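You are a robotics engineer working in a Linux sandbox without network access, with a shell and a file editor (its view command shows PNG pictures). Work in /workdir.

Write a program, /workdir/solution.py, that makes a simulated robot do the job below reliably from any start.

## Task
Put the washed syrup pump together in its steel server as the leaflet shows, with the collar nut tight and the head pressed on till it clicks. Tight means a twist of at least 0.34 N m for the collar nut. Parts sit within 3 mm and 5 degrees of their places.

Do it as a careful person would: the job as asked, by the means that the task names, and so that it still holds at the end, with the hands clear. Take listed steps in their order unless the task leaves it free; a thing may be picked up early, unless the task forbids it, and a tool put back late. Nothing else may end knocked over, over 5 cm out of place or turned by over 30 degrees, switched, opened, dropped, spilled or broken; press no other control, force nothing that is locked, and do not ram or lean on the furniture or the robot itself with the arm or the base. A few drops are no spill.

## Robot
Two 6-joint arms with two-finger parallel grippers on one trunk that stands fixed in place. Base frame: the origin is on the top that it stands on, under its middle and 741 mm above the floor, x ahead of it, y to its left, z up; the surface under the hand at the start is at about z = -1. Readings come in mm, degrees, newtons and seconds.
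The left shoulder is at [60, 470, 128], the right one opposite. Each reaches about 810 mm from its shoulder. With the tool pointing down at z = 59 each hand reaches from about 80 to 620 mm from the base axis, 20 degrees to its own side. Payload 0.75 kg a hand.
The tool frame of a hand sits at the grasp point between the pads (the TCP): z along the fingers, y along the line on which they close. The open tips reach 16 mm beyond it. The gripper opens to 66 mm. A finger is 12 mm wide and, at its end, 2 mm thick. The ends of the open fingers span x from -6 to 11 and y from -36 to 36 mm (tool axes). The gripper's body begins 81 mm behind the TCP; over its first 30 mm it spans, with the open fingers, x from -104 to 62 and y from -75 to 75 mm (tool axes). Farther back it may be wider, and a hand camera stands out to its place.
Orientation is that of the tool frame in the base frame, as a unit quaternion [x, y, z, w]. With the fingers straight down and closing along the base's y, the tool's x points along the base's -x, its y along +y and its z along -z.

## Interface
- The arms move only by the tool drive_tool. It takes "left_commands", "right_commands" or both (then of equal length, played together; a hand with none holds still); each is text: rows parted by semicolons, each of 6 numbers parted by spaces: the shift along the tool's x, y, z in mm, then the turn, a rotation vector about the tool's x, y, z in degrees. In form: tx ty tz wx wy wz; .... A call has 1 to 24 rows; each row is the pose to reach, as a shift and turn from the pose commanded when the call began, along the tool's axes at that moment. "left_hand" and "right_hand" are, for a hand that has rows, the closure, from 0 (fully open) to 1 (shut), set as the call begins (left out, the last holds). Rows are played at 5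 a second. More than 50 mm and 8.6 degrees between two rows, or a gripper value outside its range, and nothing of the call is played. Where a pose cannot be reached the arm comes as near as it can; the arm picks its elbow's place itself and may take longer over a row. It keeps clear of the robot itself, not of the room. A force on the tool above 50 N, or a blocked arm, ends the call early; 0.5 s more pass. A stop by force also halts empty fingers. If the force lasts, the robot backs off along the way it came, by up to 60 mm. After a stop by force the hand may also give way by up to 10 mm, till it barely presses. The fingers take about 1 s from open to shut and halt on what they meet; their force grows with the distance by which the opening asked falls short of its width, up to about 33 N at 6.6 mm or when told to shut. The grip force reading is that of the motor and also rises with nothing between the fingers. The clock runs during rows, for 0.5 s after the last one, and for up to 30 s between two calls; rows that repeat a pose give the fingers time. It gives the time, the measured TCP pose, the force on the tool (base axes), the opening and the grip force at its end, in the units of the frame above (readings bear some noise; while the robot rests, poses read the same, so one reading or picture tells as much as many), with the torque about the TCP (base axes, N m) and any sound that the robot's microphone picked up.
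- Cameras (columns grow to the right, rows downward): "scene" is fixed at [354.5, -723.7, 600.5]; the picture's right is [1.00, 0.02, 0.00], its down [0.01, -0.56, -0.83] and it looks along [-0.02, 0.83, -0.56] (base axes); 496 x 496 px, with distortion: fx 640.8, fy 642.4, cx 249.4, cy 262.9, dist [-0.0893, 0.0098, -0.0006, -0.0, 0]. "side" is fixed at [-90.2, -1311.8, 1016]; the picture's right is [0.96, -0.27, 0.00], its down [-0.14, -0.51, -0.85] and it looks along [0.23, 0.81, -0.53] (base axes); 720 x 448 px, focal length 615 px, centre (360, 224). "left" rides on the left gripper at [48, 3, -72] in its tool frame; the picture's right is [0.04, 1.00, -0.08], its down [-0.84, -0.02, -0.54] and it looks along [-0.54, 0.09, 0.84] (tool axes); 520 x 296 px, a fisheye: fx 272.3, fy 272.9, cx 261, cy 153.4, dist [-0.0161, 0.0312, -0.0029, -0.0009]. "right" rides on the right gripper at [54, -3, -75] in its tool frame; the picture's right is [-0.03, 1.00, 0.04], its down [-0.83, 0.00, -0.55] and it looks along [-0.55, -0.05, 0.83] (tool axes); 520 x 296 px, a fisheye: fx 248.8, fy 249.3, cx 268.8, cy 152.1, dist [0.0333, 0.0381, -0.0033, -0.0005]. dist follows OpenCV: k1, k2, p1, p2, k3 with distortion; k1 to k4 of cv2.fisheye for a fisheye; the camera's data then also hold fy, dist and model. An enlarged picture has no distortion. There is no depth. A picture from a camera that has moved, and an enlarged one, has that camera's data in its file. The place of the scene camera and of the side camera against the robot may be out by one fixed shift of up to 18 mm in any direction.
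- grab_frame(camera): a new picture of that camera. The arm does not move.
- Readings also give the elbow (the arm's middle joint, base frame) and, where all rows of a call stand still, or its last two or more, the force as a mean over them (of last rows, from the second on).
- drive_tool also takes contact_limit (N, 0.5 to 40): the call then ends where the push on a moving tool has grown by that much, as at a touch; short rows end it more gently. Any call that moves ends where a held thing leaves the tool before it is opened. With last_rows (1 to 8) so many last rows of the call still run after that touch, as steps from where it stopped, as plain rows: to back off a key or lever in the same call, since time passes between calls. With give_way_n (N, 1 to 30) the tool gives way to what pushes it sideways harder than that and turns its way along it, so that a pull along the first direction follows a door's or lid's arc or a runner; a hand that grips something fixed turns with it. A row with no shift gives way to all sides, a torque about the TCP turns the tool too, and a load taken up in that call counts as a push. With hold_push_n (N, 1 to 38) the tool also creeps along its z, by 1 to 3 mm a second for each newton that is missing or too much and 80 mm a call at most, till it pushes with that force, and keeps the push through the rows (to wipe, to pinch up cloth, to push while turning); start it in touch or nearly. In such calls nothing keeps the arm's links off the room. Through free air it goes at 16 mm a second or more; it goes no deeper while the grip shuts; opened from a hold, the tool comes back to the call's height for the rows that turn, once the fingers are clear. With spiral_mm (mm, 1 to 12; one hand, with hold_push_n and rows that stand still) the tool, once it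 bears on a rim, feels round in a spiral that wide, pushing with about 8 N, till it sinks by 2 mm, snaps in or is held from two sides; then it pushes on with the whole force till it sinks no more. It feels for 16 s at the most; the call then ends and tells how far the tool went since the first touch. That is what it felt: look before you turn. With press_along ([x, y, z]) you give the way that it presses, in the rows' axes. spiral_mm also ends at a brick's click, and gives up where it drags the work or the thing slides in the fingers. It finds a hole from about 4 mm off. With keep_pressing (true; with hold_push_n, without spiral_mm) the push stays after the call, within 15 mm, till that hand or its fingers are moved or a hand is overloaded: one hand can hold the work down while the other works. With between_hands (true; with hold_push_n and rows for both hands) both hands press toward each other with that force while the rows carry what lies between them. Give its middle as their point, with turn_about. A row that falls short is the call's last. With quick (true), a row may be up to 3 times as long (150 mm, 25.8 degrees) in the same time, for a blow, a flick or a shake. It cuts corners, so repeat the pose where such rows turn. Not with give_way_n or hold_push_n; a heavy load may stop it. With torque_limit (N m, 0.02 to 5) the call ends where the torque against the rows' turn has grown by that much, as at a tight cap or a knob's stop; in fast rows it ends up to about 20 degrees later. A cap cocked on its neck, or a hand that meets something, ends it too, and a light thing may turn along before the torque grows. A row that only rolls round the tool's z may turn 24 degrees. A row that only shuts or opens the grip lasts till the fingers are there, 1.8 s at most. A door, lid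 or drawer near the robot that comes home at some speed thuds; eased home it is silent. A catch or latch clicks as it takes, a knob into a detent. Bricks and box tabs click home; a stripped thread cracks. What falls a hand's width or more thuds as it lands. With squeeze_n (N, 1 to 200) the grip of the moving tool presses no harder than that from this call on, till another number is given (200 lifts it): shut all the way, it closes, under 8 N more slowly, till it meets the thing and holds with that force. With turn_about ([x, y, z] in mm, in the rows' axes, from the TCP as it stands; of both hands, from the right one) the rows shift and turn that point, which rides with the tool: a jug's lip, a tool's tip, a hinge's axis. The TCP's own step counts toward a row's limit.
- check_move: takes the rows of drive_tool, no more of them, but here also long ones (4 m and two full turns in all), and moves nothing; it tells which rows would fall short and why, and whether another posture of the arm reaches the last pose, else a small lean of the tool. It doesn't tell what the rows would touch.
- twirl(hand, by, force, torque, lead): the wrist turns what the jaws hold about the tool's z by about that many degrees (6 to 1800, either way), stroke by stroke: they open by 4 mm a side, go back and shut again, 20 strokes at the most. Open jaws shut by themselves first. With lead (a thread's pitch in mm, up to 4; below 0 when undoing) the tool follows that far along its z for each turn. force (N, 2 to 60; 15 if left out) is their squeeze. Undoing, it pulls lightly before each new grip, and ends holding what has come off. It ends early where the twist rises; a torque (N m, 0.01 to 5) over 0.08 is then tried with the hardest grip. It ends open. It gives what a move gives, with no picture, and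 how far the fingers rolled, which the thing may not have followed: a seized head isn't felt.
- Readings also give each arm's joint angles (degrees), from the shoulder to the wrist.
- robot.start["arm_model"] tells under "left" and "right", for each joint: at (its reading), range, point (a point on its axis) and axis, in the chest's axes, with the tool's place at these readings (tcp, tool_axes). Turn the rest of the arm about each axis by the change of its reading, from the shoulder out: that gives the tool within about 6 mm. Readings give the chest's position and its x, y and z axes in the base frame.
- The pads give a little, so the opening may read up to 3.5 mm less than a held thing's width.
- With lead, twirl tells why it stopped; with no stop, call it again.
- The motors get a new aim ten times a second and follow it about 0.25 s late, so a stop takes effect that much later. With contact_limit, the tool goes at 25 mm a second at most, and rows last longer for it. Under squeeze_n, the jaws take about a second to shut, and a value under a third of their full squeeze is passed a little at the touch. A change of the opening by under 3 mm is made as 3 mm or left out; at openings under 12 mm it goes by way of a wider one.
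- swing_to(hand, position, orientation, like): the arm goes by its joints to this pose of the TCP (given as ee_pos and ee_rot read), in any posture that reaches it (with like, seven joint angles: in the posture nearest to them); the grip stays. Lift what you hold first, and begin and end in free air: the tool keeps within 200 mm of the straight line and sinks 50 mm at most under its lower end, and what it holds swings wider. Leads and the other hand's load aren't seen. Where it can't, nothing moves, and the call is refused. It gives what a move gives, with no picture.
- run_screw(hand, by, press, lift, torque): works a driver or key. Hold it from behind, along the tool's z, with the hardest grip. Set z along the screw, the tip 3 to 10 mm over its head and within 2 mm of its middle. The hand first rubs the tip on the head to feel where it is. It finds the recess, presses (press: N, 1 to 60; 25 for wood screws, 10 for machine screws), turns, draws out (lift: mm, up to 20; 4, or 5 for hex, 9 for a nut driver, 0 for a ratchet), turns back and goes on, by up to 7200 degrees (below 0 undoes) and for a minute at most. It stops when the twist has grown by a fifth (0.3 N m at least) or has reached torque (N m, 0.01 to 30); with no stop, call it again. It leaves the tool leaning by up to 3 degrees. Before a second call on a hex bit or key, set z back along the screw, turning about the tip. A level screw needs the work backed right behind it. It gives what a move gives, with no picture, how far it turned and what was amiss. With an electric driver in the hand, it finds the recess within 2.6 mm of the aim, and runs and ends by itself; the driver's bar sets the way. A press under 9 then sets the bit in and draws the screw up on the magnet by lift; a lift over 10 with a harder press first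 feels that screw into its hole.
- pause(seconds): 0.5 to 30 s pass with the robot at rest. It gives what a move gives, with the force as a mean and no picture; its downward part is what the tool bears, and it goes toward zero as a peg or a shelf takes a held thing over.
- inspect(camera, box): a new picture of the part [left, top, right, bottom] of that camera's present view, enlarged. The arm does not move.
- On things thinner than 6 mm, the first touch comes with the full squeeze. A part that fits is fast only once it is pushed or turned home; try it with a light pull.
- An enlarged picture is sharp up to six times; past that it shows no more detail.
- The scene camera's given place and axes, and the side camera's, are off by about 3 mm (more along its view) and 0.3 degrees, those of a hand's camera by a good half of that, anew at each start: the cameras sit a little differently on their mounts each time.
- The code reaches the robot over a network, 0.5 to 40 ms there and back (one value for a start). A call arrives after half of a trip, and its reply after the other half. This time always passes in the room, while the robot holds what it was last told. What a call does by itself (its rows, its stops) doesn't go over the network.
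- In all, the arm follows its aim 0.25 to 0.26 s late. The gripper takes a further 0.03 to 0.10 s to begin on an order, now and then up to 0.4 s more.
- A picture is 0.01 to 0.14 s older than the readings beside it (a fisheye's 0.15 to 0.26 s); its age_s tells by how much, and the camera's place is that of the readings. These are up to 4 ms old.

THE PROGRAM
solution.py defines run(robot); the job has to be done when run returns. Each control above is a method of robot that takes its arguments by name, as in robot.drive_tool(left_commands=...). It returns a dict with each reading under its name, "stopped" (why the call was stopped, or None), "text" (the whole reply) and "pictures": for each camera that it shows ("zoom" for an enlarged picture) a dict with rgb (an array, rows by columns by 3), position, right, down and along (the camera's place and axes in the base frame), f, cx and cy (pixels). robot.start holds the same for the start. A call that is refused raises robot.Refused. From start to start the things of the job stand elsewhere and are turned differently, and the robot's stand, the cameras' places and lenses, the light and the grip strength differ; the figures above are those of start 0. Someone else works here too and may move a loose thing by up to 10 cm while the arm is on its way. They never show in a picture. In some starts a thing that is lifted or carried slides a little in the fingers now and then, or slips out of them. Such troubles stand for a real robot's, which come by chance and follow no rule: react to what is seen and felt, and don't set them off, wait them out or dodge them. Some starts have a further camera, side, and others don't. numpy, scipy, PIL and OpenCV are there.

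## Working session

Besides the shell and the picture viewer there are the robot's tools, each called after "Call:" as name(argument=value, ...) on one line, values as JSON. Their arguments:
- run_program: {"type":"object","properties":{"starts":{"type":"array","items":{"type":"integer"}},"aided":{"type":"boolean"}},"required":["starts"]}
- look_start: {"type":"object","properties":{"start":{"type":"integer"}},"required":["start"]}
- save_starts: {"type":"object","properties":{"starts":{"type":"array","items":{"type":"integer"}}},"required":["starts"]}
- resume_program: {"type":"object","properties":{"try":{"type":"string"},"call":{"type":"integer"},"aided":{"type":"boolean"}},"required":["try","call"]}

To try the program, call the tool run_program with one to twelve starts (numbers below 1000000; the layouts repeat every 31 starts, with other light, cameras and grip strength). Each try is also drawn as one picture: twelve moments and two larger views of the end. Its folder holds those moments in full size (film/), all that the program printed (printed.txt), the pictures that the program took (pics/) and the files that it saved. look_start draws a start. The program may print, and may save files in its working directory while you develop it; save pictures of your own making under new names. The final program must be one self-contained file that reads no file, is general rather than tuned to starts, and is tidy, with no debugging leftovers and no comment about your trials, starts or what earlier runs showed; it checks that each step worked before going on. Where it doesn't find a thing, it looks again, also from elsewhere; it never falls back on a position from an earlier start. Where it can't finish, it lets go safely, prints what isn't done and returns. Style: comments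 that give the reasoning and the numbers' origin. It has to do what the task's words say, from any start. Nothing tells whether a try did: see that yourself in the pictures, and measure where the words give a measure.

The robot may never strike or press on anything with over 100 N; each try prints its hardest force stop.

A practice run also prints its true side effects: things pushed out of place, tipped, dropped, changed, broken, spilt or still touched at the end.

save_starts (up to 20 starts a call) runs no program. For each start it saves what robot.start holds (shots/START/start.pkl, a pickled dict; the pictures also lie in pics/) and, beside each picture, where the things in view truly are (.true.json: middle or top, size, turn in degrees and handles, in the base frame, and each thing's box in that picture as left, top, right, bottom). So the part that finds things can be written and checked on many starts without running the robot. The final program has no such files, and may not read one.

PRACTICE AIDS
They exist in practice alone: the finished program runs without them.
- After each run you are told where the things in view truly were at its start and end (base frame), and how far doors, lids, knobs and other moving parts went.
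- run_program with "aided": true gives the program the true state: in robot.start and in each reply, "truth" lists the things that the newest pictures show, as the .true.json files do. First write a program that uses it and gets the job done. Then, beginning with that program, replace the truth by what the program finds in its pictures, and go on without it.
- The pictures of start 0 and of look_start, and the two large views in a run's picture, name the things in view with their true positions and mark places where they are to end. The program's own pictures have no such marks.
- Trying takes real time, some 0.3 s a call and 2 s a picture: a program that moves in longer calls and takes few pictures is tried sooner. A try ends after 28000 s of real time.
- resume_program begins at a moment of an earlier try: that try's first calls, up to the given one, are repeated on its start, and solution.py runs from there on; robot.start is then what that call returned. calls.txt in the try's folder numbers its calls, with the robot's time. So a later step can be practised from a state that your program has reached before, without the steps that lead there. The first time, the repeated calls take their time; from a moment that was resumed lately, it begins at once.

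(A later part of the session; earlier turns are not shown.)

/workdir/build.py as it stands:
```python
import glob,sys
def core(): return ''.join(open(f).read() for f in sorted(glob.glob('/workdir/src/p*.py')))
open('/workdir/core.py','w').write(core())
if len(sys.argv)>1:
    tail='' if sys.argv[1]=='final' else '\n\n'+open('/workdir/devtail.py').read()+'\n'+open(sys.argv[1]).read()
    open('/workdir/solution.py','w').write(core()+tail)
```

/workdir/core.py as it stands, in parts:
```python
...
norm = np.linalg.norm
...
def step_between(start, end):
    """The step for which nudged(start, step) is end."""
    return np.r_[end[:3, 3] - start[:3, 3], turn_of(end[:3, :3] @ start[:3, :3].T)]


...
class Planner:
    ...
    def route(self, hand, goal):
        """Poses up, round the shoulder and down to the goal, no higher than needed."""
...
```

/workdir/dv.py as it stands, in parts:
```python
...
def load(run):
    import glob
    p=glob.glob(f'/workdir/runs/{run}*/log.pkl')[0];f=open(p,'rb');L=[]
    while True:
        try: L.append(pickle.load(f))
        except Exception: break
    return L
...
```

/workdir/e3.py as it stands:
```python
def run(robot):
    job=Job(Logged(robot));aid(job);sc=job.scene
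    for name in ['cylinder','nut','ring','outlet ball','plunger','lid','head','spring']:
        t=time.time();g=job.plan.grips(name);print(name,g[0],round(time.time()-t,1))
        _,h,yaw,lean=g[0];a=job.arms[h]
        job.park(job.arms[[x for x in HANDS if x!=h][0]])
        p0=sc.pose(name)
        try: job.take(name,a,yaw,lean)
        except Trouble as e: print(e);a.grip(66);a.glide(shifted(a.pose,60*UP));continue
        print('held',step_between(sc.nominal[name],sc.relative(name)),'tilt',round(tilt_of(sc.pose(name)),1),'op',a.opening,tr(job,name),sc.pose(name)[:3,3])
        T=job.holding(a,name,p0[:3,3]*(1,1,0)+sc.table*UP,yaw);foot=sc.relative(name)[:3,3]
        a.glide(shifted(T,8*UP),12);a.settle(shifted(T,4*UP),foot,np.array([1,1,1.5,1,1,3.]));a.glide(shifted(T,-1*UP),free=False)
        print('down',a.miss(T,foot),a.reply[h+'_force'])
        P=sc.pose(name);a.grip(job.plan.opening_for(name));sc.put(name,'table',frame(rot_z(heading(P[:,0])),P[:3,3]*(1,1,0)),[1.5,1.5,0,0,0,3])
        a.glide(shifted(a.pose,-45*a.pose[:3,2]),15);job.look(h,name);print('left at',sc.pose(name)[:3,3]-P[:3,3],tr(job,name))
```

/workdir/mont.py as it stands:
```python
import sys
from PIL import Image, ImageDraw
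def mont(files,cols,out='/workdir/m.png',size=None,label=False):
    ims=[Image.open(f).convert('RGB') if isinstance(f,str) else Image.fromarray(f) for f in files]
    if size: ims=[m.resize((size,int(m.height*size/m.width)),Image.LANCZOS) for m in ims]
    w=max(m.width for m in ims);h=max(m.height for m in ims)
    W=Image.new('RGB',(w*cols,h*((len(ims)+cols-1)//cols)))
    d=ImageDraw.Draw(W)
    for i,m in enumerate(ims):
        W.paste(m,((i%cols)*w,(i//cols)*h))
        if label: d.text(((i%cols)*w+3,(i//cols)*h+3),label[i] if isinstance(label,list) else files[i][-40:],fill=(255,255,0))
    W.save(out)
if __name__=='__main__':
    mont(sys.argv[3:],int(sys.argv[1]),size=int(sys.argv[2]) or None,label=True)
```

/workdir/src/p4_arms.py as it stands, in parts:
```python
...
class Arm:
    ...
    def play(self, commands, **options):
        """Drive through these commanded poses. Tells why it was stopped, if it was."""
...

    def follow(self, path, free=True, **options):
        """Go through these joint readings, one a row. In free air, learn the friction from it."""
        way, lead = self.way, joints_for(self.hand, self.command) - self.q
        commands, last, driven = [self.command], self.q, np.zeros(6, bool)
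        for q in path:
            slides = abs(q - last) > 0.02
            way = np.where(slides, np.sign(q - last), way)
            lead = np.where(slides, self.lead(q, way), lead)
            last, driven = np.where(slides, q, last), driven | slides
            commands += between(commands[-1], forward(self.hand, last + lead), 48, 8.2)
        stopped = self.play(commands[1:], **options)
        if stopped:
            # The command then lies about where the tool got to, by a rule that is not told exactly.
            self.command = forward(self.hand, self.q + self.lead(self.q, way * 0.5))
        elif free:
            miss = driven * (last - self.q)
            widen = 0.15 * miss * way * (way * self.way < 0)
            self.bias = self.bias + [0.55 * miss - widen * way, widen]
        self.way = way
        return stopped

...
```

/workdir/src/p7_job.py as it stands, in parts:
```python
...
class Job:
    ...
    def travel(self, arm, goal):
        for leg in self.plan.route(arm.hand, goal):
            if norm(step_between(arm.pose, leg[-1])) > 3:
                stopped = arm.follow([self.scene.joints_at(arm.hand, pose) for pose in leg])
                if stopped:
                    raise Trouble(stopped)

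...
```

View /workdir/m.png

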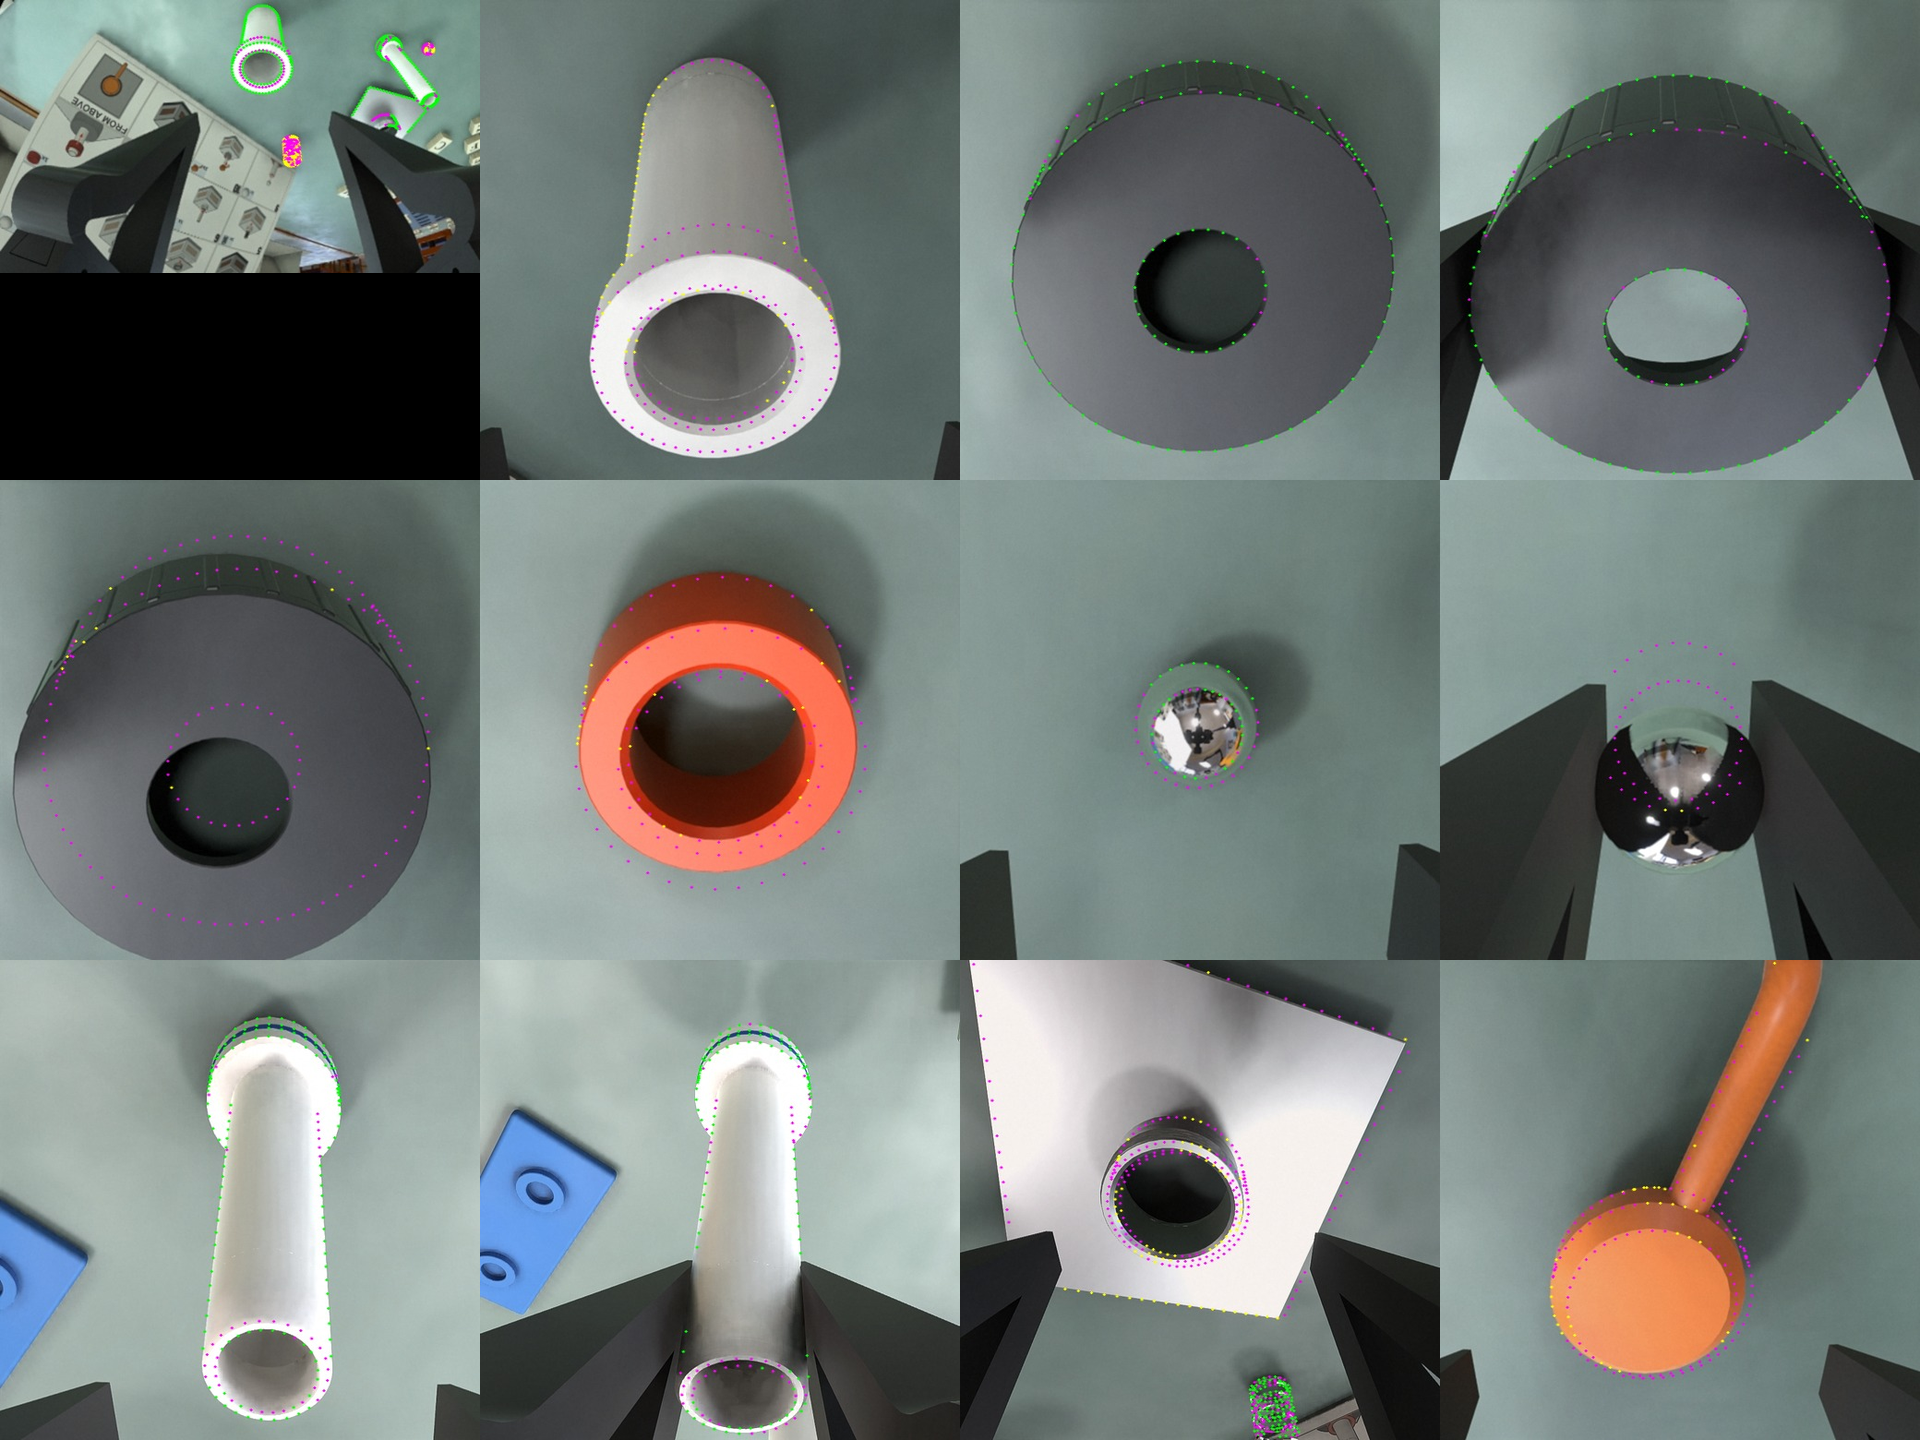

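```bash
cd /workdir && python3 - <<'E'
s=open('src/p4_arms.py').read()
s=s.replace('''    def follow(self, path, free=True, **options):
        """Go through these joint readings, one a row. In free air, learn the friction from it."""''','''    def follow(self, path, free=True, rest=3, **options):
        """Go through these joint readings, one a row. In free air, learn the friction from it.

        Some rows of rest follow, since the arm trails by 0.25 s and a picture is as old again.
        """''')
s=s.replace("self.play(commands[1:], **options)","self.play(commands[1:] + commands[-1:] * rest, **options)")
open('src/p4_arms.py','w').write(s)
s=open('src/p7_job.py').read()
s=s.replace("for pose in leg])","for pose in leg], rest=1 + 2 * (leg is legs[-1]))").replace("        for leg in self.plan.route(arm.hand, goal):\n            if norm(step_between(arm.pose, leg[-1])) > 3:","        legs = self.plan.route(arm.hand, goal)\n        for leg in legs:\n            if leg is legs[-1] or norm(step_between(arm.pose, leg[-1])) > 3:")
open('src/p7_job.py','w').write(s)
E
python3 build.py e3.py
```

```text
(no output)
```

Call:
run_program(starts=[0], aided=true)

```text
start 0: the program ran to its end; ended at 315 s after 197 calls; force stops 0; side effects: none; picture: runs/013_start0/film.png
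truly, at the start (base frame, mm): syrup server middle [210.0, -220.0, 48.0], turned 171.0 degrees; server lid middle [376.0, 213.0, 14.0], turned 129.0 degrees; pump cylinder middle [425.0, -15.0, 49.0], turned 98.0 degrees; valve ball middle [278.0, 126.0, 6.0], turned 143.0 degrees; pump spring middle [514.0, 163.0, 21.0], turned 98.0 degrees; pump plunger middle [325.0, 95.0, 50.0], turned 1.0 degrees; portion ring middle [374.0, -103.0, 6.0], turned -32.0 degrees; valve ball middle [211.0, -37.0, 6.0], turned 92.0 degrees; collar nut middle [409.0, -187.0, 10.0], turned -19.0 degrees; pump head middle [151.0, 29.0, 14.0], turned -66.0 degrees; ball rest middle [291.0, -3.0, 3.0], turned -94.0 degrees; leaflet middle [652.0, 49.0, 123.0], turned -87.0 degrees; scrap tray middle [334.0, -402.0, 9.0], turned -107.0 degrees; letter tile middle [293.0, 342.0, 6.0], turned -58.0 degrees; letter tile middle [206.0, 345.0, 6.0], turned -100.0 degrees; letter tile middle [385.0, 403.0, 6.0], turned 25.0 degrees
truly, at the end (base frame, mm): syrup server middle [210.0, -220.0, 48.0], turned 171.0 degrees; server lid middle [373.0, 208.0, 14.0], turned 128.0 degrees; pump cylinder middle [426.0, -14.0, 49.0], turned 98.0 degrees; valve ball middle [278.0, 126.0, 6.0], turned 143.0 degrees; pump spring middle [514.0, 163.0, 21.0], turned 98.0 degrees; pump plunger middle [324.0, 96.0, 50.0], turned 1.0 degrees; portion ring middle [374.0, -104.0, 6.0], turned -32.0 degrees; valve ball middle [212.0, -36.0, 6.0], turned 93.0 degrees; collar nut middle [408.0, -187.0, 10.0], turned -18.0 degrees; pump head middle [151.0, 31.0, 14.0], turned -67.0 degrees; leaflet middle [652.0, 49.0, 123.0], turned -87.0 degrees; letter tile middle [505.0, 380.0, 6.0], turned -75.0 degrees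; letter tile middle [385.0, 403.0, 6.0], turned 25.0 degrees; letter tile middle [293.0, 342.0, 6.0], turned -58.0 degrees; ball rest middle [291.0, -3.0, 3.0], turned -94.0 degrees; letter tile middle [483.0, 483.0, 6.0], turned -74.0 degrees
lid:79/0.9 rin:99/1.3 nut:99/0.7 hea:87/0.7 cyl:89/1.6 plu:36/1.2! out:58/0.2 inl:58/0.9
  #91 r out:78/0.6
outlet ball gripped 11.2 15.0 [-1.05  1.69 -0.88  0.12  0.09  0.09]
  #99 r out:52/0.4
held [-0.51  0.03  0.03 -0.   -0.22 -0.  ] tilt 0.1 op 11.2 [([278.0, 126.0, 6.0], 143.0, 0, [-1.0, 12.0]), ([211.0, -37.0, 40.0], 92.0, 9, [33.0, 48.0])] [210.62 -36.92  30.65]
down [ 0.22  1.38 -0.11  0.2  -0.07  0.28] [-0.1, -0.5, 11.9]
  #112 r out:69/0.4
left at [ 0.33 -0.33  0.08] [([278.0, 126.0, 6.0], 143.0, 0, [-1.0, 12.0]), ([212.0, -36.0, 6.0], 93.0, 2, [-1.0, 12.0])]
plunger (np.float64(0.2857142857142857), 'left', np.float64(-54.7671567508811), 15) 2.3
  #120 l plu:93/1.5 cyl:79/3.1 nut:97/2.0 rin:85/2.4 hea:91/3.5 lid:85/4.1 spr:51/0.6 out:62/0.9
  #122 l plu:78/1.4
plunger gripped 16.8 18.8 [-0.96 -0.33 -2.78  0.37  0.73 -0.36]
  #128 l plu:74/1.4
held [-0.67  1.19 -0.98 -0.83  0.12  0.21] tilt 0.9 op 16.8 [([326.0, 96.0, 85.0], 1.0, 1, [34.0, 136.0])] [327.02  96.77  31.7 ]
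down [ 0.27  0.74  0.87 -0.07 -0.1   0.18] [3.5, -2.9, 1.2]
  #141 l plu:76/0.9
left at [-0.14 -0.01 -0.84] [([324.0, 96.0, 50.0], 1.0, 0, [-1.0, 101.0])]
lid (np.float64(0.2877165718329569), 'left', np.float64(-39.091210383938396), 10) 2.0
  #146 l lid:70/2.6 plu:79/2.1 cyl:81/1.5 spr:54/0.3 inl:83/0.9
  #148 l lid:87/2.0 spr:57/1.9
lid gripped 42.2 33.2 [-0.05 -0.28 -1.48  0.28  0.11  0.2 ]
  #155 l lid:79/0.8 plu:100/0.3 spr:54/0.7
held [-0.07  0.2  -0.45 -0.01 -0.39  0.47] tilt 0.4 op 42.2 [([378.0, 215.0, 48.0], 128.0, 0, [33.0, 64.0])] [377.81 215.05  30.22]
down [ 0.53 -0.68  0.25 -0.27 -0.32 -0.  ] [-0.4, -0.1, 5.0]
  #161 l lid:88/3.2 spr:59/1.7
left at [-3.35 -3.3  -0.48] [([373.0, 208.0, 14.0], 128.0, 0, [-1.0, 29.0])]
head (np.float64(0.3297094159136724), 'right', np.float64(47.479644365966976), 10) 1.5
  #169 r hea:77/1.5 lid:72/1.8 plu:72/4.1 rin:89/0.8 nut:97/1.6 spr:38/0.7! inl:53/0.2 out:52/0.2
  #171 r hea:93/1.2
head gripped 43.6 33.1 [ 0.67  0.19  0.48 -0.18 -0.13  0.25]
  #177 r hea:86/0.3 inl:81/0.7
held [ 0.05 -0.01 -0.13  0.16 -0.14  0.03] tilt 0.2 op 43.6 [([152.0, 29.0, 48.0], -66.0, 0, [33.0, 63.0])] [173.98  38.6   30.79]
down [ 0.61  1.28  0.28  0.29 -0.25 -0.5 ] [0.2, 2.3, 9.5]
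  #185 r hea:94/0.6
left at [-0.23  0.04 -0.27] [([151.0, 31.0, 14.0], -67.0, 0, [-1.0, 29.0])]
spring (np.float64(0.506523429303275), 'left', np.float64(-48.98635051221887), 20) 1.7
  #193 l rin:97/1.6 cyl:87/3.5 spr:62/2.2
  #195 l spr:41/1.6!
the spring is not where it was
```

```bash
cd /workdir && head -26 runs/013_start0/printed.txt | cut -c1-200; python3 - <<'E'
from dv import *
mont([f'runs/013_start0/v{i:04d}.jpg' for i in(99,122,128,155,161,177,193,195)],4,size=480)
L=load('013')
for i in range(155,161): print(i,L[i][2]['left_ee_pos'] if 'left_ee_pos' in L[i][2] else '',L[i][2].get('left_opening'),[(t['centre'],t['tilt']) for t in L[i][2]['truth'] if t['name']=='server lid'])
E
```

```text
cylinder (np.float64(0.2857142857142857), 'right', np.float64(51.26349061433454), 15) 1.6
  #8 r cyl:75/0.8 plu:83/1.3 lid:87/1.6 spr:38/0.2! inl:38/0.2!
  #10 r cyl:90/1.0
cylinder gripped 40.9 22.0 [-0.06  0.59  0.4  -0.01  0.52 -0.15]
  #21 r cyl:90/0.3 spr:52/0.5
held [ 0.09 -0.55 -0.05  0.33  0.17 -0.09] tilt 0.6 op 40.9 [([425.0, -16.0, 80.0], 98.0, 1, [30.0, 130.0])] [425.61 -16.09  26.58]
down [ 1.52  0.78  1.96  0.15 -0.25  0.08] [0.5, 0.5, 1.2]
  #29 r cyl:92/0.4
left at [-0.07  0.36 -1.98] [([426.0, -14.0, 49.0], 98.0, 0, [-1.0, 99.0])]
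nut (np.float64(0.28630921106914686), 'right', np.float64(39.03818989633935), 0) 1.7
  #34 r nut:97/2.1 rin:87/1.4 plu:53/0.4
  #36 r nut:89/0.7
nut gripped 53.5 33.1 [ 0.1  -0.1   0.47 -0.75  0.63 -0.28]
  #47 r nut:88/0.2
held [-0.07  0.05  0.14 -0.18 -0.08 -0.  ] tilt 0.3 op 53.5 [([408.0, -188.0, 45.0], -19.0, 0, [33.0, 56.0])] [ 408.15 -187.67   30.37]
down [-0.44 -0.21  0.23 -0.22  0.14  0.08] [-0.3, -0.2, 1.6]
  #53 r nut:89/0.4
left at [-0.04  0.25 -0.28] [([408.0, -187.0, 10.0], -18.0, 0, [-1.0, 22.0])]
ring (np.float64(0.32607155837002055), 'right', np.float64(19.423479474166072), 5) 2.4
  #59 r rin:88/1.0 nut:98/0.8 plu:75/0.9 cyl:85/1.3 lid:79/2.7
  #61 r rin:97/0.6
ring gripped 28.4 12.6 [ 0.45 -0.35 -0.71 -0.18 -0.07 -0.04]
  #74 r rin:88/0.4
held [-0.34  0.   -0.22  0.29  0.02 -0.03] tilt 0.8 op 28.1 [([373.0, -105.0, 40.0], -32.0, 1, [33.0, 47.0])] [ 373.77 -104.27   29.82]
down [ 0.1  -0.5   0.04 -0.01 -0.15 -0.14] [-0.1, -0.2, 13.4]
  #83 r rin:93/0.4
155  None [([378.0, 215.0, 48.0], 0)]
156 [377.2, 218.1, 33.6] 42.2 [([375.0, 214.0, 21.0], 0)]
157 [378.4, 217.0, 31.4] 42.2 [([376.0, 213.0, 18.0], 0)]
158 [379.2, 216.9, 27.2] 41.9 [([377.0, 212.0, 14.0], 0)]
159 [380.0, 218.0, 27.0] 61.1 [([374.0, 208.0, 14.0], 0)]
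160 [373.8, 221.3, 73.1] 61.1 [([373.0, 208.0, 14.0], 0)]
```

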